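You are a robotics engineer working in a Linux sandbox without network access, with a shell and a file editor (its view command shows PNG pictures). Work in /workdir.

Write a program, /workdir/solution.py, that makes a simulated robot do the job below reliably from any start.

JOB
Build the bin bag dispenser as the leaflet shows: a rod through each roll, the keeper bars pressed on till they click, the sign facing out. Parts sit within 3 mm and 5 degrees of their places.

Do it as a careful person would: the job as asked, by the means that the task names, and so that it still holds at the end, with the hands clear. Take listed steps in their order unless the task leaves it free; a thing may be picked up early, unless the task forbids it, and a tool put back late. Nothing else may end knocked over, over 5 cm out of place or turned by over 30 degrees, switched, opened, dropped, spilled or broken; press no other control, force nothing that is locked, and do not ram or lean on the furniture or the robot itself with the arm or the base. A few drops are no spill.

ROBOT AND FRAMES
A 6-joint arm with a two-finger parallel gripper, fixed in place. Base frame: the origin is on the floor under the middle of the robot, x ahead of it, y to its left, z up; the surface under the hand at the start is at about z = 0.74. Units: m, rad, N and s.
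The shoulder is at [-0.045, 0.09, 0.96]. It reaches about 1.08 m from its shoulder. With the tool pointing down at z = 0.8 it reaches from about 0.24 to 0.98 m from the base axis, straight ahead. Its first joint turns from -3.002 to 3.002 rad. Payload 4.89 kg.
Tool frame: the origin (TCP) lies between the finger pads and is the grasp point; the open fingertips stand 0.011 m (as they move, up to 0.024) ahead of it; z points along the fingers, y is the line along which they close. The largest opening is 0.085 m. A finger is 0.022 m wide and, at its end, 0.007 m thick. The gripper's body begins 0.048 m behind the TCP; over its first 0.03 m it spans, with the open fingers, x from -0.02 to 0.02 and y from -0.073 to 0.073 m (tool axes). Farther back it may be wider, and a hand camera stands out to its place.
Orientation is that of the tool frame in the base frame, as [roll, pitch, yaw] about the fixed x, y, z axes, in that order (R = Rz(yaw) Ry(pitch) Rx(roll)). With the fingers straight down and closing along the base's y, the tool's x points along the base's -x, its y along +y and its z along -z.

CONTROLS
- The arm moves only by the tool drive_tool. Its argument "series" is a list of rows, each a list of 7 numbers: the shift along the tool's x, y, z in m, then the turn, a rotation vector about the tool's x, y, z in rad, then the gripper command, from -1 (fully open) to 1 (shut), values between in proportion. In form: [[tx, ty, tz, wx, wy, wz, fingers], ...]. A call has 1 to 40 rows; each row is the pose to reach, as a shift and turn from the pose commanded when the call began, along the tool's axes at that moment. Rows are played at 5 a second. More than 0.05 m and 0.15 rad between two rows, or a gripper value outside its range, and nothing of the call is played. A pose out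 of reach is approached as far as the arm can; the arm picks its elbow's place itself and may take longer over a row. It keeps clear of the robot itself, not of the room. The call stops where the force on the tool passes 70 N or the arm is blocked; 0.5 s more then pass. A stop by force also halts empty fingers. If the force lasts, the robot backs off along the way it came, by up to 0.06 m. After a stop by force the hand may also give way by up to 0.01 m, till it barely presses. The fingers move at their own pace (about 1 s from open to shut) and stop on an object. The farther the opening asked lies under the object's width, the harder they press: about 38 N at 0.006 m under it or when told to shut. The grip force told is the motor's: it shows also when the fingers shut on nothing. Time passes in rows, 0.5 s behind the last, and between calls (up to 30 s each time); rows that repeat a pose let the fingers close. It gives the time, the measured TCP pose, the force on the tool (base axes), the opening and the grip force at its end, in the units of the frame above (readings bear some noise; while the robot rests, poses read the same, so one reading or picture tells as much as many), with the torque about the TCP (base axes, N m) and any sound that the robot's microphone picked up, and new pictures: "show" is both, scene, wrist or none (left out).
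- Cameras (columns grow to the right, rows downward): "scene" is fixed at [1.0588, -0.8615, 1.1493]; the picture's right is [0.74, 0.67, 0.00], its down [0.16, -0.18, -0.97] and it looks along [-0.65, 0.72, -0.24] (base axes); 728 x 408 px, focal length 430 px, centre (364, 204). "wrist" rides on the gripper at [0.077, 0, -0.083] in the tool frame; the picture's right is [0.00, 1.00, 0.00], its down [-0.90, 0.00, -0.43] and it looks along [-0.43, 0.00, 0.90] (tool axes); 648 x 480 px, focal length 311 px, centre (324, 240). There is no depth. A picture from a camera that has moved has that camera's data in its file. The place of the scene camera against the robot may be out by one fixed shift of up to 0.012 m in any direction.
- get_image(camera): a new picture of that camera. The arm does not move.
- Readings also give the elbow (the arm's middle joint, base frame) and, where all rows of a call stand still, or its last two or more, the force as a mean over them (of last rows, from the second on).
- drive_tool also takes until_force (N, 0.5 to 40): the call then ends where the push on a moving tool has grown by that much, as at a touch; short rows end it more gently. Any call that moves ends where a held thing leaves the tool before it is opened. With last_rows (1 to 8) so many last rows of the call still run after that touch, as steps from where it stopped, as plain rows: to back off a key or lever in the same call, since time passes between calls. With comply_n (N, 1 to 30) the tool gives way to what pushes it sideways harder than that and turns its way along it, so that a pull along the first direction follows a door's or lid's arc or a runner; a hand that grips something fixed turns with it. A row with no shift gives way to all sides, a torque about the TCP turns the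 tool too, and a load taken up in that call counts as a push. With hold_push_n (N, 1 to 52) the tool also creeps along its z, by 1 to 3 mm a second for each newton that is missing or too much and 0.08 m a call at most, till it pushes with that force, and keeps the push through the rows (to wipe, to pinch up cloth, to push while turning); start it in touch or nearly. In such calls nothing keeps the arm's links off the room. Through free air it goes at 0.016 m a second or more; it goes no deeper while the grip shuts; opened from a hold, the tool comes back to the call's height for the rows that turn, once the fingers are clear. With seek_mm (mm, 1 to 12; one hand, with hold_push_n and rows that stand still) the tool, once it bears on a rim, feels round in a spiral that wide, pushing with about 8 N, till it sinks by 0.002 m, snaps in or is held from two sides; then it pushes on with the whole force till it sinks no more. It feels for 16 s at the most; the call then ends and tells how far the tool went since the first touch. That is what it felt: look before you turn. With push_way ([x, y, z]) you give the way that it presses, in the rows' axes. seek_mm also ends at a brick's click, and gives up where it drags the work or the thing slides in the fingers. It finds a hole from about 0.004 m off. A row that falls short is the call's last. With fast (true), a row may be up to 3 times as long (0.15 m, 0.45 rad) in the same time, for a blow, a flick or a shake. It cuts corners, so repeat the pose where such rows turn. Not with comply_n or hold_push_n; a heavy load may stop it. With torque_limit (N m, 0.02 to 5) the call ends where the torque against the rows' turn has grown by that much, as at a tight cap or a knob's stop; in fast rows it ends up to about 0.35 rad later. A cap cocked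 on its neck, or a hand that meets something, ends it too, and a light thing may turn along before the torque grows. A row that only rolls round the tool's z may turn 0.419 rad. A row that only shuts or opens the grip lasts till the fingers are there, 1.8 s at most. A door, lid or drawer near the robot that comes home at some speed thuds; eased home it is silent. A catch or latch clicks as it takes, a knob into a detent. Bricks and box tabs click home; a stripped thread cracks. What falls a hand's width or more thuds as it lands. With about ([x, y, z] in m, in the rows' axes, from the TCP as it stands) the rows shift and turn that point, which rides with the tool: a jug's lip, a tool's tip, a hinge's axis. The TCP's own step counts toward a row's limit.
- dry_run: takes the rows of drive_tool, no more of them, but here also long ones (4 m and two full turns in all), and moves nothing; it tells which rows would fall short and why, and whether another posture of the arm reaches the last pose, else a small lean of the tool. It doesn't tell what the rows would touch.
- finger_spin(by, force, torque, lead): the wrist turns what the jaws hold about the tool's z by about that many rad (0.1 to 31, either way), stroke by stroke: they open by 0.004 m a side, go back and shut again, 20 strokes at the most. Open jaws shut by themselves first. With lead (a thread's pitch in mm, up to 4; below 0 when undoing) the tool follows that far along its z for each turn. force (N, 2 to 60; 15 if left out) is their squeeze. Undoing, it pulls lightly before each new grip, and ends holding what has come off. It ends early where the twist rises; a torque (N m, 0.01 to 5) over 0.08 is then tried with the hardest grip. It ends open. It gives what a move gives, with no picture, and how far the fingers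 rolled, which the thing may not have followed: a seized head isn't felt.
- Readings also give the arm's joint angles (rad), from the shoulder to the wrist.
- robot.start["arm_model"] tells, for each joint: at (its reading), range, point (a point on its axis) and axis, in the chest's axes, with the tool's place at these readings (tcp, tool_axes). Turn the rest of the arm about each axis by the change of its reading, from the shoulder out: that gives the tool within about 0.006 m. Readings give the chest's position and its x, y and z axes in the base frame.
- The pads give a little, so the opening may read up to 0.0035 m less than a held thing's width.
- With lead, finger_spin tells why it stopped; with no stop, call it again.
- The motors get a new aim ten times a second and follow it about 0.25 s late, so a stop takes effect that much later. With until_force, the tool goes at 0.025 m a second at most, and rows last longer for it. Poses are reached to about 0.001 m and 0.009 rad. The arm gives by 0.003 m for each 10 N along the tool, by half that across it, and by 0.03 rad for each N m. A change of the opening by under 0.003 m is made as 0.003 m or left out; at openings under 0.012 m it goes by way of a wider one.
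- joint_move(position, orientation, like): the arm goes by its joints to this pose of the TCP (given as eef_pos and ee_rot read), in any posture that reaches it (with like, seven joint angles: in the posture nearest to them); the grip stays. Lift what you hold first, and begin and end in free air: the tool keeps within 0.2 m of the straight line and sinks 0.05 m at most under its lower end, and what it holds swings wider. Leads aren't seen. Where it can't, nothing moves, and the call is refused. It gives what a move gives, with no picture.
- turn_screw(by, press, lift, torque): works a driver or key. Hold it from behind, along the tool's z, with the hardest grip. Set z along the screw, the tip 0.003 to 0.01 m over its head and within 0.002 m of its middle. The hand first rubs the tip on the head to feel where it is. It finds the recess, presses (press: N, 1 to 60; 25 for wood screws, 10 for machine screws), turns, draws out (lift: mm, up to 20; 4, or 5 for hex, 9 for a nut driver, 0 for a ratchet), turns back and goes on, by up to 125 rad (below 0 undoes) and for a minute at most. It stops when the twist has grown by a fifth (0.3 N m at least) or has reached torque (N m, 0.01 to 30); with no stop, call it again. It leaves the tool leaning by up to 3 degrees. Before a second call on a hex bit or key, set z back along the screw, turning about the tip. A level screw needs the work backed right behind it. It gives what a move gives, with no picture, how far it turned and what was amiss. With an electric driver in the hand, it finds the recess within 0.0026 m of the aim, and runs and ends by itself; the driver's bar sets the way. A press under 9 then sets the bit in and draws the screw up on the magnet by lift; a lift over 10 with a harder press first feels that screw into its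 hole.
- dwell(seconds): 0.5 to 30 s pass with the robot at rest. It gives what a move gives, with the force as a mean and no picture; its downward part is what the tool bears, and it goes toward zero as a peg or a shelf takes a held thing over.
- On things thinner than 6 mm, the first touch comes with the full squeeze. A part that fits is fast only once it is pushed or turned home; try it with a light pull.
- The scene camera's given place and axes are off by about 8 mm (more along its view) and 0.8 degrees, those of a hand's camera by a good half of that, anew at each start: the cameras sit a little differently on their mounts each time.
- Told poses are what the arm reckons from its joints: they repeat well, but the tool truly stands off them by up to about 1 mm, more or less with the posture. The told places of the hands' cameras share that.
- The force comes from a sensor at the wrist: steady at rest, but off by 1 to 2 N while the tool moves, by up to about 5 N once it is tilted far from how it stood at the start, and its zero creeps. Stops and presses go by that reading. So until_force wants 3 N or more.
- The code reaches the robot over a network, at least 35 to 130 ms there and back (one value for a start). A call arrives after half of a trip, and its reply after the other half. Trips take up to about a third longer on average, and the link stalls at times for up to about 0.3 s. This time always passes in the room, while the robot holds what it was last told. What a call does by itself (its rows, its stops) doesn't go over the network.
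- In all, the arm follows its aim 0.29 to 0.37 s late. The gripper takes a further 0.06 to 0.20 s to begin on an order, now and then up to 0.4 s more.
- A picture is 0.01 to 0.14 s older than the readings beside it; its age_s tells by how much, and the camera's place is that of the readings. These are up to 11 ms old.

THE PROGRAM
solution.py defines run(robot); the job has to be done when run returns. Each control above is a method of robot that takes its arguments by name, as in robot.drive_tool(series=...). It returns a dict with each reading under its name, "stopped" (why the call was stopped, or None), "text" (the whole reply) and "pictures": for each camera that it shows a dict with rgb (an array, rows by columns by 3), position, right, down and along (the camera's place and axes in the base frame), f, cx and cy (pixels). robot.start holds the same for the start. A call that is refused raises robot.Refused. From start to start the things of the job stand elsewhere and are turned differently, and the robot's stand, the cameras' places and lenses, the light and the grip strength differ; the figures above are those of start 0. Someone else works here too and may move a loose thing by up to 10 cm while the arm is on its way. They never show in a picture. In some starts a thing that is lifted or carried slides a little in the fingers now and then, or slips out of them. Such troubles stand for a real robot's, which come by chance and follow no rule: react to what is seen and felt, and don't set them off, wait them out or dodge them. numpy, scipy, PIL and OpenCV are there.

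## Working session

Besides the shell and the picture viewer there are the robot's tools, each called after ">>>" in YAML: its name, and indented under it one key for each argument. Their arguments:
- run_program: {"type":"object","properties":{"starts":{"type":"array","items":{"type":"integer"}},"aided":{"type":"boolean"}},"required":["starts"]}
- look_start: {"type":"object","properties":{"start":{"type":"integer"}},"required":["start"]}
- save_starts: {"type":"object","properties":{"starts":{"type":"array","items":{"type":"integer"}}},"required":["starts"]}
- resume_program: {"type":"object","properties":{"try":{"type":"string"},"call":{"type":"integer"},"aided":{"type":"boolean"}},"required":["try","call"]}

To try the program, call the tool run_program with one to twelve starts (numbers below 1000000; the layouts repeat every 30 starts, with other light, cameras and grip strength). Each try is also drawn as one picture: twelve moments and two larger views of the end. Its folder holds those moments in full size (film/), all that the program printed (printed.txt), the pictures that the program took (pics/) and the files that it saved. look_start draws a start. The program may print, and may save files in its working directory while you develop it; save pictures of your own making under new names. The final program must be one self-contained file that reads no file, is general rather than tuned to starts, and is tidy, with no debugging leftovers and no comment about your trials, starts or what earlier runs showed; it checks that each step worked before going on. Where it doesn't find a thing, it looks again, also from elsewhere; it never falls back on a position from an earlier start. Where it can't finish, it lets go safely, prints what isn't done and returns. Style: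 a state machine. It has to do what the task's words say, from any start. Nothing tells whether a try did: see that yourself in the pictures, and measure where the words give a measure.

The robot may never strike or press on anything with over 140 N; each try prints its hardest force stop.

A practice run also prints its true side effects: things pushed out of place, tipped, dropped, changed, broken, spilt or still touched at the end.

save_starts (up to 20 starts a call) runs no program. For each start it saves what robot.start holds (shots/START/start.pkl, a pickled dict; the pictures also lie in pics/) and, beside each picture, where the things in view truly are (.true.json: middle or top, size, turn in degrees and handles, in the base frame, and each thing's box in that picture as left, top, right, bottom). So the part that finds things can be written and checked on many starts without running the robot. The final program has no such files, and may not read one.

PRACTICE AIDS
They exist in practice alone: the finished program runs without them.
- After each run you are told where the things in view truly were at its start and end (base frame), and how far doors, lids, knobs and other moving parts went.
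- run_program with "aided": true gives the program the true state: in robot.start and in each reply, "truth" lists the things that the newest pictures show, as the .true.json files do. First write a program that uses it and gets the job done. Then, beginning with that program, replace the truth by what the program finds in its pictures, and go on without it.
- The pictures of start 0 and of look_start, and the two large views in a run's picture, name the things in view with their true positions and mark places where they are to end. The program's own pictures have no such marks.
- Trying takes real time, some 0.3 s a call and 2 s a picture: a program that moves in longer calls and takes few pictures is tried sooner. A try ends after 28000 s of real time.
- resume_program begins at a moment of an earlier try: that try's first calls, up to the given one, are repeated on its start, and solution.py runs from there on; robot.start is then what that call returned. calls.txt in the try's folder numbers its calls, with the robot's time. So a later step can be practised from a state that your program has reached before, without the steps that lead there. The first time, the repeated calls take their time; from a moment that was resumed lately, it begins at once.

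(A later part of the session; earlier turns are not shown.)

```bash
cd /workdir && cat src/g_worker.py
```

```text
# ---------------------------------------------------------------- handling parts

Grip = namedtuple("Grip", "pose opening")

HOVER = 0.06
FAN, WIDE_FAN = (5, 30, 55, 80), (-70, -45, -20, 5, 30, 55, 80, 105, 130)
FAN_MIDDLE, FAN_REACH = (0.42, 0.45), 0.62


class HemmedIn(Setback):
    """There is no room to take a part; `trouble(pose)` tells how hard that would be if it lay elsewhere."""

    def __init__(self, part, trouble):
        super().__init__(f"there is no room to take the {part.name}")
        self.part, self.trouble = part, trouble


def near(a, b):
    return np.linalg.norm(a.p - b.p) < 0.008 and abs(a.R[:, 1] @ b.R[:, 1]) > 0.998


class Worker:
    """Finds, takes, carries and lets go of parts."""

    def __init__(self, robot):
        self.bench = Bench()
        self.pilot = Pilot(robot, self.bench)
        self.arm = self.pilot.arm
        self.slides = []         # from where, and which way, parts have been dragged

    # ------------------------------------------------------------ looking

    def scan(self, azimuths):
        """Pictures of the table from two rings of places round the robot."""
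        poses = [Pose(level(azimuth) * radius + UP * (TABLE_Z + rise), hand_axes(azimuth, lean))
                 for way, radius, rise, lean in ((1, 0.54, 0.45, -0.15), (-1, 0.74, 0.42, 0.3))
                 for azimuth in np.radians(azimuths[::way])]
        return self.shots_from(poses)

    def shots_from(self, poses):
        reachable = map(self.pilot.kinematics.drawn_in, poses)
        return [(self.arm.picture(), self.arm.opening) for _ in self.pilot.tour(reachable)]

    def views(self, shots):
        return [View(picture, opening, self.pilot.camera) for picture, opening in shots]

    def seek(self, thing):
        """Looks for a lost thing round its last place, then all over the table."""
        find = self.bench.find_again if thing.width else self.bench.find
        centre = thing.centre
        for distance, reach in ((0.4, 0.22), (0.52, 0.4)):
            views = [self.pilot.look() for _ in self.pilot.tour(self.pilot.ring(centre, distance))]
            if len(views) > 1 and find(views, thing, centre, reach):
                return
        find(self.views(self.scan(FAN)), thing, FAN_MIDDLE, FAN_REACH)

    def look(self):
        """A new view; gives up the step if it shows that something on the table has been moved."""
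        view = self.pilot.look()
        gone = self.bench.gone(view)
        for thing in gone:
            self.bench.lose(thing)
        if gone:
            raise Setback("no longer in its place: " + ", ".join(thing.name for thing in gone))
        return view

    def locate(self, part, heading=None, distance=0.34, side=None):
        """Looks at a part from above and takes its place from the view, which it returns."""
        bench = self.bench
        if not part.known:
            raise Setback(f"the {part.name} has not been found")
        if side is None and part.upended:
            side = self.near_face(part)
        chain, views = dict.fromkeys([bench.root(part), part]), []
        poses = self.pilot.viewpoints(part, distance, heading_of(part.centre) if heading is None else heading, side)
        if bench.root(part).carrier is bench.astray:        # its height is open, so it takes two views
            views = [self.look() for _ in islice(self.pilot.tour(poses[1:]), 1)]
        missing = None
        for _ in islice(self.pilot.tour(poses), 2):
            view = self.look()
            missing = next((p for p in chain if not bench.confirm(views + [view], p)), None)
            if missing is None:
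                return view
        if missing is None:
            raise Setback(f"there is no way to look at the {part.name}")
        bench.lose(missing)
        raise Setback(f"the {missing.name} is not where it was")

    def near_face(self, part):
        """The normal of the face that a flat part turns to the robot."""
        return part.pose.R[:, 0] * math.copysign(1, (vec(0.3, 0.3, 1.0) - part.centre) @ part.pose.R[:, 0])

    # ------------------------------------------------------------ taking

    @staticmethod
    def short_of(part, pose, distance):
        """Where the open hand is before it comes to a grip: above it, or behind it if a flat part stands on end."""
        return pose.moved(-distance * pose.R[:, 2]) if part.upended else raised(pose, distance)

    def best_grip(self, part, grips, onward):
        """The grip that is easiest both to take and, by `onward(part in hand)`, to go on with, after its trouble."""
        def trouble(grip):
            in_hand, group = self.squared(part, grip.pose.inv() @ part.pose), self.bench.group(part)
            approach = [self.short_of(part, grip.pose, by) for by in (0, 0.015, 0.03)]
            own = self.pilot.trouble(approach, grip.opening, group)
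            if own < math.inf:
                own = max(own, self.pilot.trouble([grip.pose], part.width_along(in_hand.R[1]), group))
            return own + onward(in_hand) if own < math.inf else own

        return cheapest([(cost, grip) for cost, grip in grips if grip.pose.R[2, 2] < -0.25], trouble)

    def choose_grip(self, part, grips, onward):
        def trouble_at(pose):
            part.pose = pose
            moved = [(cost, Grip(pose @ start.inv() @ grip.pose, grip.opening)) for cost, grip in grips]
            least, part.pose = self.best_grip(part, moved, onward)[0], start
            return least

        start, (_, grip) = part.pose, self.best_grip(part, grips, onward)
        if grip is None:
            raise HemmedIn(part, trouble_at)
        return grip

    def above(self, pose, height):
        return self.pilot.kinematics.drawn_in(raised(pose, height))

    def hover(self, part, grip):
        """Brings the open hand over a part, and makes sure that the part has not been moved meanwhile."""
        bench, located = self.bench, part.pose
        for second_try in (False, True):
            self.pilot.travel(self.pilot.kinematics.drawn_in(self.short_of(part, grip.pose, HOVER)), grip.opening)
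            view = self.look()
            root = bench.root(part)
            sharp = bench.confirm([view], root) if root in bench.rods else bench.confirm_as_one(view, root)
            seen = evidence([view], bench.scene, part, slack=4.0)
            if seen.colour > 0.5 and (second_try or sharp and seen.sides > 0.4) and near(part.pose, located):
                return
            self.locate(part)
            if not near(part.pose, located):
                break
        raise Setback(f"the {part.name} is not under the hand")

    def grasp(self, part, grip):
        """Comes down on a part that has been located and shuts the fingers on it."""
        arm, on_part = self.arm, part.pose.inv() @ grip.pose
        self.hover(part, grip)
        goal = grip.pose.moved((part.pose @ on_part).p - grip.pose.p) if part.round else part.pose @ on_part
        arm.move(self.short_of(part, goal, 0.03))
        if not arm.feel(goal, 7):
            self.pilot.mishaps.append(goal)
            raise Setback(f"the fingers met something on the way down to the {part.name}")
        arm.grip(0.0)
        self.pilot.track()
        if not self.holds(part):
            self.bench.lose(part)
            raise Setback(f"the fingers did not shut on the {part.name}")

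    def take(self, part, grip):
        self.grasp(part, grip)
        part.berths = [(part.carrier, part.local)]
        part.put_on(self.bench.hand)
        part.local = self.squared(part, part.local)
        self.withdraw()
        self.measure_load(self.pilot.look())

    @staticmethod
    def squared(part, in_hand):
        """The pose of a part in the hand once the pads have lined it up between them."""
        R, middle = in_hand.R, part.shape.middle
        grip_point = vec(middle[0], in_hand.inv().p[1], middle[2])
        for axis in [1] if part.round else np.argsort(np.abs(R[1]))[:2]:
            R = turn(np.cross(R[:, axis], unit(R[:, axis] * (1, 0, 1)))) @ R
        return Pose((in_hand @ grip_point) * (1, 0, 1) - R @ grip_point, R)

    def spanned(self, part):
        """The width of a part between the pads."""
        return part.width_along(self.bench.hand.pose.R[:, 1] @ part.pose.R)

    def holds(self, part):
        return -0.0036 < self.arm.opening - self.spanned(part) < 0.003

    def measure_load(self, view):
        """Takes from the view how the held part sits in the fingers."""
        part = self.pilot.load
        if not self.holds(part):
            raise Setback(f"the {part.name} has slipped out")
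        if not self.bench.confirm_held(view, part):
            raise Setback(f"the {part.name} sits askew in the fingers")

    # ------------------------------------------------------------ sliding

    def presses(self, part):
        """The (cost, grip) pairs that set the fingertips on top of a lying part, astride it if it is round."""
        frame, opening, presses = upright(Pose(part.centre, part.pose.R)), 0.55 * part.width * part.round, []
        for along in vec(0, 0.4, -0.4, 0.8, -0.8) * part.shape.half[1]:
            height = 0.1 - cast([part], frame @ (0, along, 0.1), -frame.R[:, 2:].T)[0][0] - 0.15 * opening
            presses += [(30 * abs(along) + 3 * abs(lean) + 3 * abs(tilt),
                         Grip(straddle(frame @ Pose(height * UP), along, 0, opening, way, lean, tilt), opening))
                        for way, lean, tilt in product(BOTH_WAYS, (0, 0.4, -0.4, 0.8, -0.8), (0, 0.3, -0.3))]
        return presses

    def choose_slide(self, part, trouble_at):
        """The level shift after which a part can be had, and how to press on it for that."""
        bench, start, presses = self.bench, part.pose, self.presses(part)
        group, lying = bench.group(part), part.lying(bench.table.pose.p[2])

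        def gaps(pose):
            part.pose = pose.moved(0.002 * UP)
            return np.array([part.gap(other, 0.002) for other in bench.scene if other not in group])

        def easiest_press(shift):
            return cheapest(presses, lambda press: self.pilot.trouble(
                [raised(press.pose, 0.03)] + [press.pose.moved(s * shift) for s in (0, 0.5, 1)], press.opening, group))

        def trouble(shift):
            squeeze = max((tight - gaps(start.moved(s * shift))).max() for s in np.linspace(0.1, 1, 10))
            if squeeze > 0.004 or bench.inwards(start @ part.shape.middle + shift) < 0.05:
                return math.inf
            end = (lying if gaps(lying.moved(shift)).min() > 0 else start).moved(shift)      # it drops off its prop
            tried = sum(math.dist(start.p, at) < 0.015 and unit(shift) @ way > 0.8 for at, way in self.slides)
            risk = 1500 * max(squeeze, 0) + 5 * max(map(bench.over_edge, end @ part.shape.corners[::7])) + 10 * tried
            return risk + easiest_press(shift)[0] + trouble_at(end)

        tight, swings = gaps(start), np.radians([*range(0, 360, 30), -8, 8, 172, 188]) + heading_of(start.R[:, 1])
        _, shift = cheapest([(40 * length, length * level(swing))
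                             for length, swing in product((0.03, 0.06, 0.1, 0.14, 0.18), swings)], trouble)
        part.pose = start
        if shift is None:
            raise Setback(f"there is no way to slide the {part.name} clear")
        return shift, easiest_press(shift)[1]

    def slide(self, part, shift, press):
        """Drags a part along under the pressed fingertips; how far it has followed them has to be seen."""
        arm = self.arm
        self.hover(part, press)
        self.slides.append((part.pose.p, unit(shift)))
        if arm.feel(raised(press.pose, -0.012), 5):
            raise Setback(f"the {part.name} is not felt under the fingers")
        arm.follow([arm.aim] * 6 + steps(straight(arm.aim, arm.aim.moved(shift)), 0.005),
                   hold_push_n=7, push_way=(-UP @ arm.aim.R).tolist())
        arm.aim = arm.pose
        part.pose, part.tumbled = part.pose.moved(shift), True
        self.bench.lose(part)
        self.withdraw()

    # ------------------------------------------------------------ putting down

    def choose_place(self, in_hand, places, opening, ignore):
        """Of (cost, pose) pairs for a held part, the one that is easiest for the hand, with its trouble."""
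        def trouble(place):
            tool = place @ in_hand.inv()
            return self.pilot.trouble([tool, raised(tool, 0.015), raised(tool, 0.035)], opening, ignore)

        return cheapest(places, trouble)

    def bring(self, holder, places, opening, heights):
        """Brings the held part over its place on the holder, looking at both from each of the heights.

        `places` gives the (cost, pose) pairs to choose from. Returns the tool pose that puts the part there.
        """
        bench, part, root = self.bench, self.pilot.load, self.bench.root(holder)
        for just_located in (False, True, True):
            _, place = self.choose_place(part.local, places(), opening, bench.group(part))
            if place is None or not holder.known:
                raise Setback(f"there is no room to put the {part.name} down")
            on_holder = holder.pose.inv() @ place
            part.berths[1:] = [(holder, on_holder)]
            for height in heights:
                self.pilot.travel(self.above(holder.pose @ on_holder @ part.local.inv(), height))
                view, before = self.pilot.look(), holder.centre
                self.measure_load(view)
                there = bench.confirm_as_one(view, root)
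                if not there and (just_located or height < heights[0]):          # the hand may hide its edges
                    there = np.mean([c for p in bench.group(root) for c in view.colours(p, bench.scene)] or [1]) > 0.8
                if not there or np.linalg.norm(holder.centre - before) > 0.01:
                    self.locate(root)
                    break
            else:
                return holder.pose @ on_holder @ part.local.inv()
        raise Setback(f"the {holder.name} cannot be made out under the {part.name}")

    def let_go(self, carrier, opening, pose=None):
        """Opens the fingers and draws them clear; the part is then on the carrier."""
        self.pilot.track()
        self.pilot.load.put_on(carrier, pose)
        self.arm.grip(opening)
        self.withdraw()

    def withdraw(self):
        here = self.arm.aim
        self.arm.move(raised(here, 0.03), 0.012, rest=0)
        self.arm.move(self.above(here, HOVER))
        self.pilot.track()

    def free_places(self, part, middle, tilts):
        """The (cost, pose) pairs of a part that lies free on the table near a point, for these (cost, tilt) pairs."""
        bench, before, places = self.bench, part.local, []
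        group = bench.group(part)
        pairs, shifts = list(product(group, (p for p in bench.scene if p not in group))), (0, 0.08, -0.08, 0.16, -0.16)
        for x, y, yaw in product(shifts, shifts, np.radians(np.arange(0, 360, 30))):
            spot = flat(middle[0] + x, middle[1] + y, bench.table.pose.p[2] + 0.004, yaw)
            poses = [resting(part.shape, tilted(spot, tilt) @ Pose(-part.shape.middle), spot.p[2]) for _, tilt in tilts]
            part.pose = poses[0]
            corners = part.pose @ part.shape.corners
            if bench.inwards(corners).min() > 0.01 and all(p.gap(other, 0.02) > 0.015 for p, other in pairs):
                risk = 10 * math.hypot(x, y) + 10 * max(map(bench.over_edge, corners))
                places += [(risk + cost, pose) for (cost, _), pose in zip(tilts, poses)]
        part.local = before
        return places

    def set_down(self, places, opening):
        """Lowers the held part at one of the places till it touches, and lets go; where it then lies has to be seen."""
        part = self.pilot.load
        _, place = self.choose_place(part.local, places, opening, self.bench.group(part))
        if place is None:
            raise Setback(f"there is no room to put the {part.name} down")
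        goal = place @ part.local.inv()
        self.pilot.travel(self.above(goal, 0.05))
        if self.arm.feel(goal.moved(0.004 * UP), 4, 0.003):
            self.arm.feel(goal.moved(-0.008 * UP), 3, 0.001)
        self.let_go(self.bench.astray, opening)
        part.lost = True

    def put_back(self):
        """Sets the held part down where it was taken from or, failing that, on the table."""
        part = self.pilot.load
        carrier, local = part.berths[0]
        berth = carrier.pose @ local
        tilts = [(0, tilt) for tilt in np.radians(np.arange(0, 360, 15 if part.round else 360))]
        places = [(way < 0, tilted(turned_round(berth, way), tilt)) for way, (_, tilt) in product(BOTH_WAYS, tilts)]
        places += [(20 + cost, pose) for cost, pose in self.free_places(part, berth.p, tilts)]
        self.set_down(places, self.spanned(part) + 0.01)
```

```bash
cd /workdir && cat src/e_bench.py; dev/lg 44 | grep -n "askew" | head; dev/lg 44 | awk '/== SIGN/{c++} c>=1' | head -70
```

```text
# ---------------------------------------------------------------- the things on the table

ON_TABLE = (0.01, 0.01, 0, 0, 0, 0.1)
IN_SLOT = (0.0003, 0.006, 0, 0, 0.03, 0.003)
SUNK = (0, 0.002, 0.004, 0.04, 0.02, 0)
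IN_CRADLE = (0.001, 0.008, 0, 0, 0, 0.01)
IN_REST = (0, 0.008, 0, 0, 0, 0)
CROSSWISE = (0.002, 0, 0.002, 0.02, 0, 0.02)
ASTRAY = (0.004, 0.004, 0.004, 0.05, 0.05, 0.05)
IN_HAND = (0.004, 0.0004, 0.004, 0.004, 0.04, 0.004)
ON_END = (0.002, 0.001, 0.004, 0.05, 0.03, 0.1)
EDGE_ON = (0.0004, 0, 0, 0, 0, 0.004)

STANDING = Pose((0, 0, ROLL_HALF), turn((-math.pi / 2, 0, 0)))


class Bench:
    """What is known of the things on the table."""

    def __init__(self):
        self.table = Part("table", None, local=flat(0, 0, TABLE_Z))
        self.front = None                                   # a pose on the table's front edge, x pointing inwards
        self.astray = Part("heap", None, self.table)       # carries the parts that lie or lean anyhow
        self.hand = Part("hand", None)
        self.base = Part("base", base_shape(), self.table)
        self.rack = Part("plate rack", rack_shape(), self.table)
        self.rest = Part("rod rest", rest_shape(), self.table)
        self.leaflet = Part("leaflet", leaflet_shape(), self.table)
        self.plates = [Part("side plate", plate_shape(), self.rack, flat(x, 0, RACK_FLOOR), 0.006)
                       for x in (-RACK_PITCH, 0)]
        self.sign = Part("sign", sign_shape(), self.rack, flat(RACK_PITCH, 0, RACK_FLOOR), 0.004)
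        self.rods = [Part("rod", rod_shape(), self.rest, flat(x, 0, REST_ROD_Z), 2 * ROD_R)
                     for x in (-REST_PITCH, 0, REST_PITCH)]
        self.rolls = [Part(f"{name} roll", roll_shape(paint), self.table, STANDING, 2 * ROLL_R)
                      for name, paint in (("blue", BLUE), ("green", GREEN), ("black", BLACK))]
        self.keepers = [Part("keeper bar", keeper_shape(), self.table, width=0.016) for _ in range(2)]
        self.parts = [self.base, self.rack, self.rest, self.leaflet, *self.rolls, *self.keepers,
                      *self.plates, self.sign, *self.rods]
        self.flats = [*self.plates, self.sign]
        self.done = set()                                   # the parts that are in their places
        for part in self.parts:
            part.lost = part.carrier is self.table

    @property
    def scene(self):
        return [part for part in self.parts if part.known]

    def inwards(self, points):
        """How far the points are behind the table's front edge; till that is found, in the table's middle."""
        return (self.front.inv() @ points)[..., 0] if self.front else np.full(np.shape(points)[:-1], TABLE_DEPTH / 2)

    def over_edge(self, point):
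        """How likely, from 0 to 1, a thing that falls from this point is to end on the floor."""
        return float(np.clip(1 - self.inwards(point) / 0.1, 0, 1))

    def group(self, part):
        """The part and all that it carries."""
        return [part] + [p for p in self.parts if p is not part and p.goes_with(part) and not p.lost]

    def root(self, part):
        """The thing on the table, or in the hand, that carries the part."""
        return part if part.carrier in (self.table, self.astray, self.hand) else self.root(part.carrier)

    def freedom(self, part):
        if part.carrier is self.hand:
            return Freedom(part, EDGE_ON) if part is self.sign else Freedom(part, IN_HAND, self.hand.pose)
        if part.upended:
            return Freedom(part, ON_END, part.foot)
        if part.carrier in (self.table, self.astray):
            return Freedom(part, ON_TABLE if part.carrier is self.table else ASTRAY, Pose(part.centre))
        if part.round:
            return Freedom(part, IN_REST if part in self.rods else IN_CRADLE, upright(part.pose))
        return Freedom(part, np.maximum(IN_SLOT, SUNK) if part.tumbled else IN_SLOT, Pose(part.centre, part.pose.R))

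    def refine(self, views, part, reaches=NARROW):
        """Fits the part together with what carries it and the loose parts on that."""
        loose = [p for p in self.group(self.root(part)) if not p.threaded and p not in self.done]
        fit(views, self.scene, [self.freedom(p) for p in loose], reaches)

    def find_lean(self, views, part):
        """Fits a flat part that stands on its end in a slot, in which it may lean to either side."""
        scene, plumb, tries = self.scene + [part] * part.lost, part.plumb, []
        shifts = np.outer(np.arange(-30, 31) * 0.001, EYE[2])
        turns = np.array(list(product(np.arange(-6, 7) * 0.035, [0], np.arange(-5, 6) * 0.02)))
        for lean in (0, 0.16, -0.16):
            part.pose = plumb
            part.pose = part.foot @ flat(0, 0, 0, lean) @ part.foot.inv() @ plumb
            align(views, scene, part, part.foot, shifts, turns, 0.2)
            fit(views, scene, [self.freedom(part)], WIDE)
            tries.append((self.merit(views, scene, [part]), part.local))
        part.local = max(tries, key=itemgetter(0))[1]

    def confirm(self, views, part):
        """Tells whether the views show the part about where it is thought to be; if so, takes its place from them."""
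        if part in self.rods:
            fit(views, self.scene, [Freedom(part, CROSSWISE)])
            glint = Hunt(views, self.scene, part).merit_of([part.pose])[0]
            return max(evidence(views, self.scene, part).sides, glint) > 0.35
        group = self.group(self.root(part))
        before = [p.local for p in group]
        if part.upended:
            self.find_lean(views, part)
        for reaches in (NARROW, WIDE):
            self.refine(views, part, reaches)
            if self.borne_out(views, part):
                if part.carrier is self.astray and not part.round:
                    self.settle(part)
                return True
            for p, local in zip(group, before):
                p.local = local
        return False

    def settle(self, part):
        """Takes a part to lie flat on the table or the base if it nearly does, and nothing is there to prop it up."""
        found, corners = part.pose, part.shape.corners
        for height in (0, FLOOR):
            part.pose = part.lying(self.table.pose.p[2] + height)
            borne = not height or np.abs(self.base.pose.inv() @ part.centre).max() < CHANNEL_X
            free = all(part.gap(other, 0.0) > -0.0015 for other in self.scene if other is not part)
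            if borne and free and np.abs(found @ corners - part.pose @ corners).max() < 0.004:
                return
            part.pose = found

    def confirm_held(self, view, part):
        """The same for the held part, which may have slid and swung between the pads.

        The sign is seen edge on, and so only how it lies between them. Little may show of a part that has tumbled.
        """
        def refined():
            self.refine([view], part, FINE)
            seen = evidence([view], self.scene, part)
            sound = seen.colour > 0.5 and (seen.sides if part is self.sign else seen.ends) > 0.3
            sound = sound or part.tumbled and seen.colour > 0.3 and max(seen.sides, seen.ends) > 0.4
            return sound * (seen.sides + seen.ends), part.local

        before = part.local
        if part in self.rods:
            merit, local = HeldRod(view, part).best()
            if merit > 0.75:
                part.local = local
                self.refine([view], part, FINE)
            return merit > 0.75
        merit, local = refined()
        shifts = np.array(list(product(np.arange(-12, 12.1, 0.5), (-0.4, 0, 0.4), np.arange(-6, 12.1)))) / 1000
        turns = np.outer(np.arange(-12, 13) * 0.015, EYE[1])
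        for swing in (0, 0.25, -0.25) if part is not self.sign else ():
            if merit < (1.4 if swing else 1.7):
                part.local = Pose(0.015 * UP, turn((0, swing, 0))) @ before.moved(-0.015 * UP)
                for scale in (1, 0.25):
                    align([view], self.scene, part, self.hand.pose, shifts * scale, turns * scale)
                if (other := refined())[0] > 1.1 * merit:
                    merit, local = other
        part.local = local if merit else before
        return merit > 0

    def confirm_as_one(self, view, thing):
        """The same for a thing on the table and all on it, taken as one piece."""
        before = thing.local
        for reaches in (NARROW, WIDE):
            fit([view], self.scene, [Freedom(thing, ON_TABLE, Pose(thing.centre))], reaches)
            seen = evidence([view], self.scene, *self.group(thing), slack=2.0)
            if seen.sides > 0.5 and seen.ends > 0.3:
                return True
            thing.local = before
        return False

    def borne_out(self, views, part):
        """Tells whether the views bear out the part, by itself or, as they may hide it, with the things on it.

        The outline of a part that has tumbled may be faint against what is behind it.
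        """
        def sound(*parts):
            seen = evidence(views, self.scene, *parts)
            faint = part.tumbled and seen.colour > 0.85 and min(seen.sides, seen.ends) > 0.22
            return faint or seen.sides > 0.45 and seen.ends > 0.3 and seen.colour > 0.5

        return sound(part) or sound(*(p for p in self.group(part) if not p.threaded))

    def gone(self, view):
        """The things on the table that the view shows not to be where they were."""
        def missing(part):
            colours = view.colours(part, scene)
            unlike = len(colours) > 60 and np.mean(colours) < 0.2
            return unlike and evidence([view], scene, part, slack=2.0).sides < 0.35

        scene = self.scene
        return [p for p in scene if p.carrier in (self.table, self.astray) and p is not self.leaflet and missing(p)]

    def lose(self, part):
        """Notes that a part has to be looked for."""
        if part.carrier is self.hand:
            part.put_on(self.astray, part.pose.moved(UP * (TABLE_Z + 0.03 - part.centre[2])))
            part.tumbled = True
        else:
            part.berths = [(part.carrier, part.local)]
        for rod in self.rods:
            rod.tumbled |= rod.carrier is part
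        part.lost = True

    def calibrate(self, views, reaches, fingers=None):
        freedoms = [self.freedom(part) for part in self.scene]
        fit(views, self.scene, [Freedom(self.table, (0, 0, 0.0005, 0, 0, 0))] + freedoms, reaches, True, fingers)

    def merit(self, views, scene, parts, slack=1.3):
        return np.mean([np.prod(evidence(views, scene, p, slack=3.0 if p in self.rods else slack)) ** (1 / 3)
                        for p in parts])

    def find(self, views, part, centre, reach, slack=1.3):
        """Searches the views for a thing on the table; tells whether they show it."""
        def has_room():
            return all(part.gap(other, 0.0) >= -0.006 for other in others)

        group, start = self.group(part), part.pose
        others = [p for p in self.scene if p not in group]
        round_about = abs(start.R[2, 1]) > 0.9
        yaws = [0.0] if round_about else np.radians(np.arange(0, 360, 4))
        best = None, 0.0
        for rank, motion in enumerate(search(views, group, centre, reach, yaws, 16)):
            if rank >= 2 and best[1] > 0.72:
                break
            for way in BOTH_WAYS[:1 + (part is self.base)]:       # the base looks much the same from both ends
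                part.pose = turned_round(motion @ start, way)
                if has_room():
                    fit(views, others + group, [self.freedom(part)], WIDE)
                    if has_room() and (merit := self.merit(views, others + group, group, slack)) > best[1]:
                        best = part.pose, merit
        for view in views:
            view.maps.clear()
        part.lost = best[1] < 0.55
        part.pose = start if part.lost else best[0]
        return not part.lost

    def find_again(self, views, part, centre, reach):
        """The same for a lost part, which may be back in a berth or lie anyhow."""
        scene = self.scene
        hunt, best = Hunt(views, scene, part), (0.5, None, part.carrier, part.local)
        for in_berth in self.guesses(hunt, centre, reach):
            merit = hunt.merit_of([part.pose], 0.3 if part.threaded else 0.7)[0]
            if part not in self.rods:
                merit = 0.75 * self.merit(views, scene + [part], [part]) + 0.25 * merit
            merit += 0.06 if in_berth else -self.clash(part, scene)
            best = max(best, (merit, in_berth, part.carrier, part.local), key=itemgetter(0))
            part.lost = True
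        _, in_berth, part.carrier, part.local = best
        part.lost, part.tumbled = in_berth is None, part.tumbled or not in_berth
        for thing in dict.fromkeys(self.root(p) for p in scene if in_berth is False and part.gap(p, 0.02) < 0.02):
            self.confirm(views, thing)      # the part may have pushed it
        for rod in self.group(part)[1:] if part in self.rolls and in_berth is False else ():
            self.lose(rod)
            self.find_again(views, rod, centre, reach)
            rod.lost = False        # a rod that shows nowhere else is still in its roll
        return not part.lost

    @staticmethod
    def clash(part, scene):
        """How much it speaks against a pose that it lies in other things; a thing of the same paint rules it out."""
        return max((20 if part.shape.paints[0] not in other.shape.paints else 9999) * (-0.003 - part.gap(other, -0.003))
                   for other in scene if other is not part.carrier)

    def guesses(self, hunt, centre, reach):
        """Puts the hunted part in each of its likely places in turn, and yields whether that is a berth."""
        part, views, scene = hunt.part, hunt.views, self.scene + [hunt.part]
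        for carrier, local in [berth for berth in part.berths if berth[0] is not self.table] + [part.home]:
            part.carrier, part.local = carrier, local
            if not carrier.known or carrier is self.table and not self.find(views, part, centre, reach):
                continue
            if part.upended:
                self.find_lean(views, part)
            elif carrier.shape:
                poses = [part.pose @ Pose((0, shift, 0)) for shift in np.arange(-0.12, 0.12, 0.002)]
                part.pose = poses[hunt.merit_of(poses, 0.3).argmax()]
            if part not in self.rods:
                fit(views, scene, [self.freedom(part)], WIDE)
            yield True
        for pose, half_turn in product(hunt.poses(centre, reach, 5), (0, math.pi)[:1 + (part in self.flats)]):
            part.put_on(self.astray, upright(pose) if part.round else pose)
            part.pose = part.flipped(0, half_turn, 0)
            if part not in self.rods:
                fit(views, scene, [Freedom(part, np.multiply(ASTRAY, 3), Pose(part.centre))], WIDE)
            for roll in self.rolls if part in self.rods else ():
                if roll.known and part.gap(roll, 0.0) < -0.005 and abs(part.pose.R[:, 1] @ roll.pose.R[:, 1]) > 0.93:
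                    part.put_on(roll)
            yield False
162:!! the sign sits askew in the fingers
172:!! the sign sits askew in the fingers
181:!! the sign sits askew in the fingers
190:!! the sign sits askew in the fingers
200:!! the sign sits askew in the fingers
209:!! the sign sits askew in the fingers
== SIGN 260 t 637.5 cpu 112
  seen#262 plate rack True 100/100/97 err [0.5, -0.3, 0.4] tilt 0
  seen#262 sign True 100/89/98 err [0.6, -0.4, 0.4] tilt 0
  blue 0.48
  one#264 plate rack True [0.99, 1.0, 0.95] err [1.0, 0.3, 0.4] tilt 0
    .266 t=651.3 8r 7 [0.5215, 0.1353, 0.7925] F[0.1, -0.1, -0.7] o=0.0196
!! the sign sits askew in the fingers
    .275 t=664.4 16r 4 [0.5215, 0.1349, 0.7967] F[-0.2, 0.0, -1.4] o=0.004
    .276 t=666.2 13r 3 [0.5216, 0.1348, 0.7926] F[0.0, -0.5, 0.0] o=0.004 TOUCH 6
  fallen#287 sign True plate rack [0.521 0.134 0.764] [-0.01  0.    1.  ] err [0.2, 0.4, 0.4] tilt 0
== SIGN 287 t 691.0 cpu 120
  seen#289 plate rack True 97/97/97 err [0.6, 0.4, 0.4] tilt 0
  seen#289 sign True 100/85/96 err [0.7, -0.1, 0.4] tilt 0
  blue 0.47
  one#291 plate rack True [1.0, 0.97, 0.96] err [0.7, 1.2, 0.4] tilt 0
    .293 t=709.9 8r 7 [0.5216, 0.1339, 0.794] F[-0.2, 0.0, -1.2] o=0.0199
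!! the sign sits askew in the fingers
    .302 t=722.5 16r 4 [0.5218, 0.1345, 0.808] F[0.0, 0.1, -1.3] o=0.004 TOUCH 15
  fallen#313 sign True plate rack [0.522 0.134 0.764] [-0.01 -0.    1.  ] err [-0.0, 0.4, 0.4] tilt 0
== SIGN 313 t 747.0 cpu 127
  seen#315 plate rack True 95/95/97 err [0.6, -0.2, 0.4] tilt 0
  seen#315 sign True 100/82/97 err [0.6, -0.1, 0.4] tilt 0
  blue 0.49
  one#317 plate rack True [0.8, 0.76, 0.96] err [0.7, 0.3, 0.4] tilt 0
    .319 t=764.8 8r 7 [0.5229, 0.1348, 0.794] F[0.0, -0.5, -1.1] o=0.0203
!! the sign sits askew in the fingers
    .328 t=777.4 16r 4 [0.523, 0.1355, 0.8079] F[0.7, -1.1, -0.8] o=0.004 TOUCH 15
  fallen#339 sign True plate rack [0.522 0.135 0.764] [ 0.02 -0.    1.  ] err [0.4, 0.1, 0.4] tilt 0
== SIGN 339 t 801.8 cpu 134
  seen#341 plate rack True 100/100/97 err [0.6, -0.0, 0.4] tilt 0
  seen#341 sign True 100/92/96 err [0.2, -0.0, 0.4] tilt 0
  blue 0.44
  one#343 plate rack True [0.62, 0.94, 0.96] err [1.0, 0.1, 0.4] tilt 0
    .345 t=820.9 8r 7 [0.5222, 0.1349, 0.7945] F[0.3, -1.0, -1.1] o=0.0196
!! the sign sits askew in the fingers
    .354 t=834.0 16r 4 [0.5225, 0.1346, 0.7974] F[0.9, -0.3, -1.4] o=0.004
    .355 t=836.1 13r 3 [0.5225, 0.1349, 0.7932] F[1.2, 0.0, -0.5] o=0.004 TOUCH 6
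  fallen#366 sign True plate rack [0.523 0.135 0.764] [-0.  0.  1.] err [-0.6, 0.2, 0.4] tilt 0
== SIGN 366 t 860.5 cpu 144
  seen#368 plate rack True 100/100/97 err [1.2, -0.3, 0.4] tilt 0
  seen#368 sign True 100/85/98 err [-0.4, -0.2, 0.4] tilt 0
  blue 0.49
  one#370 plate rack True [0.52, 0.94, 0.95] err [1.7, 0.1, 0.4] tilt 0
    .372 t=881.5 8r 7 [0.5228, 0.1346, 0.7932] F[0.2, -0.5, -1.4] o=0.0196
!! the sign sits askew in the fingers
    .381 t=894.2 16r 4 [0.5231, 0.1344, 0.8074] F[0.5, -0.2, -0.8] o=0.004 TOUCH 15
  fallen#392 sign True plate rack [0.522 0.133 0.764] [ 0.01 -0.    1.  ] err [0.1, 0.8, 0.4] tilt 0
== SIGN 392 t 918.9 cpu 152
  seen#394 plate rack True 100/100/97 err [1.9, -0.6, 0.4] tilt 0
  seen#394 sign True 100/85/97 err [0.2, -0.2, 0.4] tilt 0
  blue 0.46
  one#396 plate rack True [0.51, 1.0, 0.96] err [2.5, 0.5, 0.4] tilt 0
    .398 t=937.7 8r 7 [0.5222, 0.1331, 0.794] F[-0.4, -0.1, -1.3] o=0.0196
!! the sign sits askew in the fingers
    .403 t=943.8 3r  [0.5209, 0.135, 0.8832] F[0.7, 0.3, -2.3] o=0.0 STOP stopped in row 3: the held thing left the tool; the commande
!! the part has slipped out of the fingers
  seen#414 plate rack True 94/95/91 err [0.3, 0.2, 0.4] tilt 0
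  fallen#414 sign True heap [0.546 0.183 0.763] [ 1.   -0.01  0.01] err [1.3, 0.7, -0.2] tilt 90
== SIGN 414 t 967.6 cpu 160
  grip sign [0.014 0.067 0.018] [-0.35 -0.45 -0.82] cpu 161
  one#416 sign True [1.0, 0.97, 1.0] err [1.3, 0.9, 0.5] tilt 90
    .418 t=982.6 8r 7 [0.5858, 0.2371, 0.7764] F[0.4, 0.0, -1.5] o=0.0488
  load#422 sign 88/89/100 [-47.2, 0.0, 49.3] pitch -34.6 slope -0.0 err [1.6, 1.2, 0.3] tilt 90
  load#424 sign 58/100/99 [-47.1, 0.0, 49.5] pitch -34.6 slope 89.8 err [0.8, 0.7, 0.2] tilt 90
  one#424 plate rack False [0.88, 0.0, 0.95] err [0.3, 0.2, 0.4] tilt 0
  seen#426 plate rack True 100/100/96 err [0.8, 0.7, 0.4] tilt 0
  load#428 sign 66/100/99 [-47.1, 0.0, 49.5] pitch -34.6 slope 89.7 err [0.4, 0.7, -0.6] tilt 91
  one#428 plate rack False [1.0, 0.0, 0.97] err [0.8, 0.7, 0.4] tilt 0
  load#430 sign 83/100/97 [-47.2, 0.0, 49.3] pitch -34.5 slope 89.7 err [0.9, 1.3, -0.5] tilt 91
  one#430 plate rack False [0.38, 0.0, 0.97] err [0.8, 0.7, 0.4] tilt 0
```

```bash
cd /workdir && ALL=1 dev/lg 44 264 276; cat dev/rp.py; cat src/f_pilot.py
```

```text
    .265 t=649.0 4r  [0.5205, 0.1353, 0.8224] F[0.0, 0.0, -0.8] o=0.0196
    .266 t=651.3 8r 7 [0.5215, 0.1353, 0.7925] F[0.1, -0.1, -0.7] o=0.0196
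    .267 t=652.6 1r  [0.5215, 0.1353, 0.7926] F[0.4, 0.3, -1.0] o=0.004
    .268 t=654.0 3r  [0.5211, 0.1353, 0.8228] F[0.0, 0.0, -1.8] o=0.004
    .269 t=655.5 4r  [0.5213, 0.1353, 0.8532] F[-0.1, 0.0, -2.0] o=0.004
!! the sign sits askew in the fingers
    .271 t=657.0 3r  [0.5208, 0.1362, 0.8828] F[0.2, -0.5, -1.6] o=0.004
    .272 t=658.5 4r  [0.5207, 0.1364, 0.9133] F[-0.2, -0.2, -1.8] o=0.004
    .274 t=660.4 4r  [0.5213, 0.1363, 0.8425] F[0.2, -0.8, -0.6] o=0.004
    .275 t=664.4 16r 4 [0.5215, 0.1349, 0.7967] F[-0.2, 0.0, -1.4] o=0.004
    .276 t=666.2 13r 3 [0.5216, 0.1348, 0.7926] F[0.0, -0.5, 0.0] o=0.004 TOUCH 6
"""offline: restore a Job at a snapshot of a run"""
import glob
exec(open('dev/lib.py').read())
_s=open('dev/spy.py').read(); exec(_s[:_s.index('RESUME=None')])
def rundir(r):
    a=str(r).split('_'); return glob.glob(f'runs/{int(a[0]):03d}_start'+(a[1] if len(a)>1 else '*'))[0]
def dec(l):
    l=dict(l)
    if l.get('pictures'): l['pictures']={c:dict(p,rgb=cv2.imdecode(p['rgb'],1)) if np.ndim(p['rgb'])<3 else p for c,p in l['pictures'].items()}
    return l
class Stop(Exception): pass
class Fake:
    class Refused(Exception): pass
    def __init__(s,rec,n=0): s.rec=rec; s.start=dec(rec[0][2]); s.n=n; s.live=False
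    def __getattr__(s,name):
        def call(**kw):
            if not s.live or s.n+1>=len(s.rec) or s.rec[s.n+1][0]!=name: raise Stop((s.n,name))
            s.n+=1; return dec(s.rec[s.n][2])
        return call
class Run:
    def __init__(s,r): s.dir=rundir(r); s.rec,s.models=pickle.load(open(s.dir+'/rec.pkl','rb'))
    def snap(s,n,tag=''):
        c=[m for m in s.models if m[0]<=n and tag in m[1]]
        return c[-1]
    def job(s,n,tag=''):
        m=s.snap(n,tag); f=Fake(s.rec,n); j=Job(f); load_state(j,m[2])
        k=n
        while 'eef_pos' not in s.rec[k][2]: k-=1
        j.arm.read(dec(s.rec[k][2]))
        if s.rec[n][2].get('pictures'): j.arm.pose=told_pose(s.rec[n][2]['pictures']['wrist'])@j.pilot.camera.mount.inv()
        j.arm.aim=j.arm.pose; j.pilot.track(); return j
    def view(s,n,j):
        k=n
        while 'opening' not in s.rec[k][2]: k-=1
        return View(dec(s.rec[n][2])['pictures']['wrist'],s.rec[k][2]['opening'],j.pilot.camera)
    def show(s,ns,scale=1,tag='',crop=None):
        ims=[]
        for n in ns:
            j=s.job(n,tag); im=draw(s.view(n,j),j.bench.scene,scale=scale)
            if crop: im=im[crop[1]*scale:crop[3]*scale,crop[0]*scale:crop[2]*scale].copy()
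            cv2.putText(im,str(n),(5,18),0,0.6,(0,255,255),2); ims.append(im)
        return ims
def save(ims,cols=2,path='v/a.png'):
    while len(ims)%cols and len(ims)>cols: ims=ims+[ims[0]*0]
    cv2.imwrite(path,np.vstack([np.hstack(ims[i:i+cols]) for i in range(0,len(ims),cols)]))
if __name__=='__main__' and len(sys.argv)>2 and sys.argv[0].endswith('rp.py'):
    save(Run(sys.argv[1]).show([int(a) for a in sys.argv[2:]],scale=2 if len(sys.argv)==3 else 1))


# ---------------------------------------------------------------- getting about

def straddle(frame, along, depth, width, way, lean=0.0, tilt=0.0):
    """A tool pose across a long part, the fingertips `depth` past a point of the frame's y axis.

    The hand faces along `way` times that axis, leans along it and tilts about it.
    """
    R = frame.R @ turn((0, tilt, 0)) @ hand_axes(way * math.pi / 2, lean)
    return Pose(frame @ (0, along, 0) + R[:, 2] * (depth - tips_ahead(width)), R)


def raised(pose, height):
    """The pose drawn back upwards, in the plane between the fingers."""
    closing = pose.R[:, 1]
    return pose.moved(height * unit(UP - closing * closing[2]))


def cheapest(options, trouble):
    """Of (cost, choice) pairs, the least sum of cost and trouble, with its choice."""
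    best = math.inf, None
    for cost, choice in sorted(options, key=itemgetter(0)):
        if cost >= best[0]:
            break
        best = min(best, (cost + trouble(choice), choice), key=itemgetter(0))
    return best


class Pilot:
    """Chooses and drives ways for the hand that keep it, and what it holds, clear of the known things."""

    CRUISE = 0.173       # on long ways the empty hand stays this far over the table, above the standing rolls
    CARRY = 0.085        # and a load, which should not have far to fall, this far

    def __init__(self, robot, bench):
        self.arm, self.bench, self.kinematics = Arm(robot), bench, Kinematics(robot.start)
        self.camera = Camera(self.arm.picture(), self.arm.pose)
        self.mishaps = []
        self.track()

    def track(self, pose=None):
        """Puts the model of the hand where the hand is, or at a pose that is being weighed."""
        self.bench.hand.pose = pose or self.arm.pose

    def look(self):
        view = View(self.arm.picture(), self.arm.opening, self.camera)
        self.arm.pose = view.told @ self.camera.mount.inv()
        self.track()
        return view

    def room(self, pose, opening, limit, ignore=(), floor=0.0):
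        """The clearance of the arm, the hand and its load at this pose, as far as it is under `limit`."""
        hand, radius = self.bench.hand, self.kinematics.LINK_RADIUS
        hand.shape = hand_shape(round(opening * 1000))
        self.track(pose)
        scene = [p for p in self.bench.scene if p not in ignore]
        moving, links = [hand] + [p for p in scene if p.goes_with(hand)], self.kinematics.links(pose)
        corners = np.vstack([p.pose @ p.shape.corners for p in moving])
        lowest = min(links[:, 2].min() - radius, corners[:, 2].min())
        farthest = max(self.bench.inwards(links).max() + radius, self.bench.inwards(corners).max())
        room = min(limit, lowest - self.bench.table.pose.p[2] - floor, TABLE_DEPTH - farthest)
        for thing in scene:
            if room > -0.002 and thing not in moving:
                give = ROLL_SAG if thing.round and thing.carrier is self.bench.base else 0.0     # a hung roll swings
                room = min(room, thing.shape.gap(thing.pose.inv() @ links, room + radius) - radius,
                           *(p.gap(thing, room) + give for p in moving))
        self.track()
        return room

    def trouble(self, poses, opening, ignore=()):
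        """How awkward these poses are: 0 where they are roomy and easy to reach, infinite where they cannot be."""
        spare = min(self.kinematics.spare(pose) for pose in poses)
        room = 0.008
        for pose in poses:
            if spare < 0 or (room := self.room(pose, opening, room, ignore)) < -0.001:
                return math.inf
        return 2 * max(0.0, 1 - spare / 0.025) + 5 * (1 - room / 0.008) ** 2 + 4 * self.warnings(poses)

    def warnings(self, poses):
        """How often the hand has met something unforeseen on its way to poses like these."""
        return sum(any(np.less(distances(pose, mishap), (0.04, 0.2)).all() for pose in poses)
                   for mishap in self.mishaps)

    def route(self, goal, opening):
        """Poses along the first clear way to the goal: the direct one if it is near, else up, across and down."""
        here, kin = self.arm.aim, self.kinematics
        spare = min(0.0, kin.spare(here), kin.spare(goal)) - 0.004
        rises = [None] * int(distances(here, goal)[0] < 0.2) + [0.115, 0.14, 0.17] * bool(self.load)
        rises += [0.2, 0.24, 0.27, 0.3, 0.35, 0.42]
        for margin, shortcut, rise in product((0.01, 0.002), (0.0, 0.05, -0.08, -0.16), rises):
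            tight = [min(margin, self.room(pose, opening, 0.02) - 0.002) for pose in (here, goal)]
            if rise is None:
                legs = [(kin.sweep(here, goal), min(tight), 0.0)]
            else:
                tops = [max(p.p[2], TABLE_Z + rise) for p in (here, goal)]
                up, down = ([kin.drawn_in(p.at_height(z)) for z in (min(p.p[2] + 0.05, top), top)]
                            for p, top in zip((here, goal), tops))
                legs = [(straight(here, up[0]), tight[0], 0.0), (straight(*up), tight[0], 0.0),
                        (kin.sweep(up[1], down[1], shortcut), 2 * margin, self.CARRY if self.load else self.CRUISE),
                        (straight(down[1], down[0]), tight[1], 0.0), (straight(down[0], goal), tight[1], 0.0)]
            if all(kin.spare(pose) > spare and self.room(pose, opening, need, floor=floor) >= need - 1e-9
                   for way, need, floor in legs for pose in steps(way, 0.02)):
                return [pose for way, _, _ in legs if sum(distances(way(0), way(1))) > 1e-4 for pose in steps(way)]
        return None

    def travel(self, goal, opening=None):
        """Goes to a pose in free air, changing the opening of an empty hand on the way."""
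        if opening is not None:
            self.arm.asked = opening
        route = self.route(goal, max(self.arm.opening, self.arm.asked))
        if route is None:
            raise Setback("there is no clear way for the hand")
        if not self.arm.follow(route or [goal]):
            self.mishaps.append(goal)
            raise Setback("the arm was held up on its way")
        self.track()

    def aimed_at(self, point, distance, heading, lean):
        """The tool pose that shows the point in the part of the picture that the fingers leave free."""
        R = hand_axes(heading, lean)
        eye = point - distance * R @ self.camera.mount.R @ unit((0, -0.3, 1))
        return Pose(eye - R @ self.camera.mount.p, R)

    def ring(self, point, distance):
        """Up to four poses that show a point from different sides."""
        def clear(pose):
            return self.kinematics.spare(pose) > 0.005 and self.room(pose, Arm.FULL_OPENING, 0.03) > 0.025

        poses = []
        for swing in (-1.5, 0.0, 1.5, math.pi):
            slants = ((heading_of(point) + swing, 0.35), (heading_of(point) + swing + math.pi, -0.65),
                      (heading_of(point) + swing, 0.1), (heading_of(point) + swing + math.pi, -0.4))
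            choices = (self.kinematics.drawn_in(self.aimed_at(point, distance, *slant)) for slant in slants)
            poses.append(next(filter(clear, choices), None))
        return [pose for pose in poses if pose]

    def viewpoints(self, part, distance, heading, side=None):
        """Poses that show the part from different directions, the best first.

        `heading` is the way to face if possible, and `side` a direction from the part in which the eye should be.
        """
        opening = self.arm.opening if self.load else Arm.FULL_OPENING
        clear, ranked = self.camera.beside_hand(opening), []
        points = part.pose @ part.shape.probes[::max(1, len(part.shape.probes) // 60)]
        slants = [(1, lean) for lean in (-0.75, -0.15, 0.05, 0.25, 0.45)]
        if side is not None:
            slants += product((1, 0.75), (-1.0, -0.55, 0.7))
        for swing, (share, lean) in product(np.radians(np.arange(-180, 180, 30)), slants):
            pose = self.aimed_at(part.centre, share * distance, heading + swing, lean)
            eye = pose @ self.camera.mount @ self.camera.error
            if self.kinematics.spare(pose) < 0.01 or self.room(pose, opening, 0.03) < 0.025:
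                continue
            lengths = np.linalg.norm(points - eye.p, axis=1)
            self.track(pose)
            hidden = cast([p for p in self.bench.scene if not p.goes_with(part)], eye.p,
                          (points - eye.p) / lengths[:, None])[0] < lengths - 0.02
            self.track()
            seen = View.sample(clear, self.camera.project(eye.inv() @ points)[0][None])[0] * ~hidden
            merit = 4 * seen.mean() - 0.4 * abs(swing) - abs(lean + 0.1) + share - 4 * self.warnings([pose])
            if self.load:
                merit -= 3 * self.bench.over_edge(pose @ self.load.local @ self.load.shape.middle)
            if side is not None:
                merit += 10 * min(0.5, unit(eye.p - part.centre) @ side)
            ranked.append((merit, unit(eye.p - part.centre), pose))
        chosen = []
        for _, sight, pose in sorted(ranked, key=itemgetter(0), reverse=True):
            if all(sight @ other < math.cos(0.38) for other, _ in chosen):
                chosen.append((sight, pose))
        return [pose for _, pose in chosen]

    def tour(self, poses):
        """Goes to each of the poses to which there is a way, an empty hand wide open, and yields there."""
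        for pose in poses:
            if self.route(pose, self.arm.opening if self.load else Arm.FULL_OPENING) is not None:
                self.travel(pose, None if self.load else Arm.FULL_OPENING)
                yield pose

    @property
    def load(self):
        return next((part for part in self.bench.parts if part.carrier is self.bench.hand), None)

    @property
    def heading(self):
        return heading_of(-self.arm.pose.R[:, 0])
```

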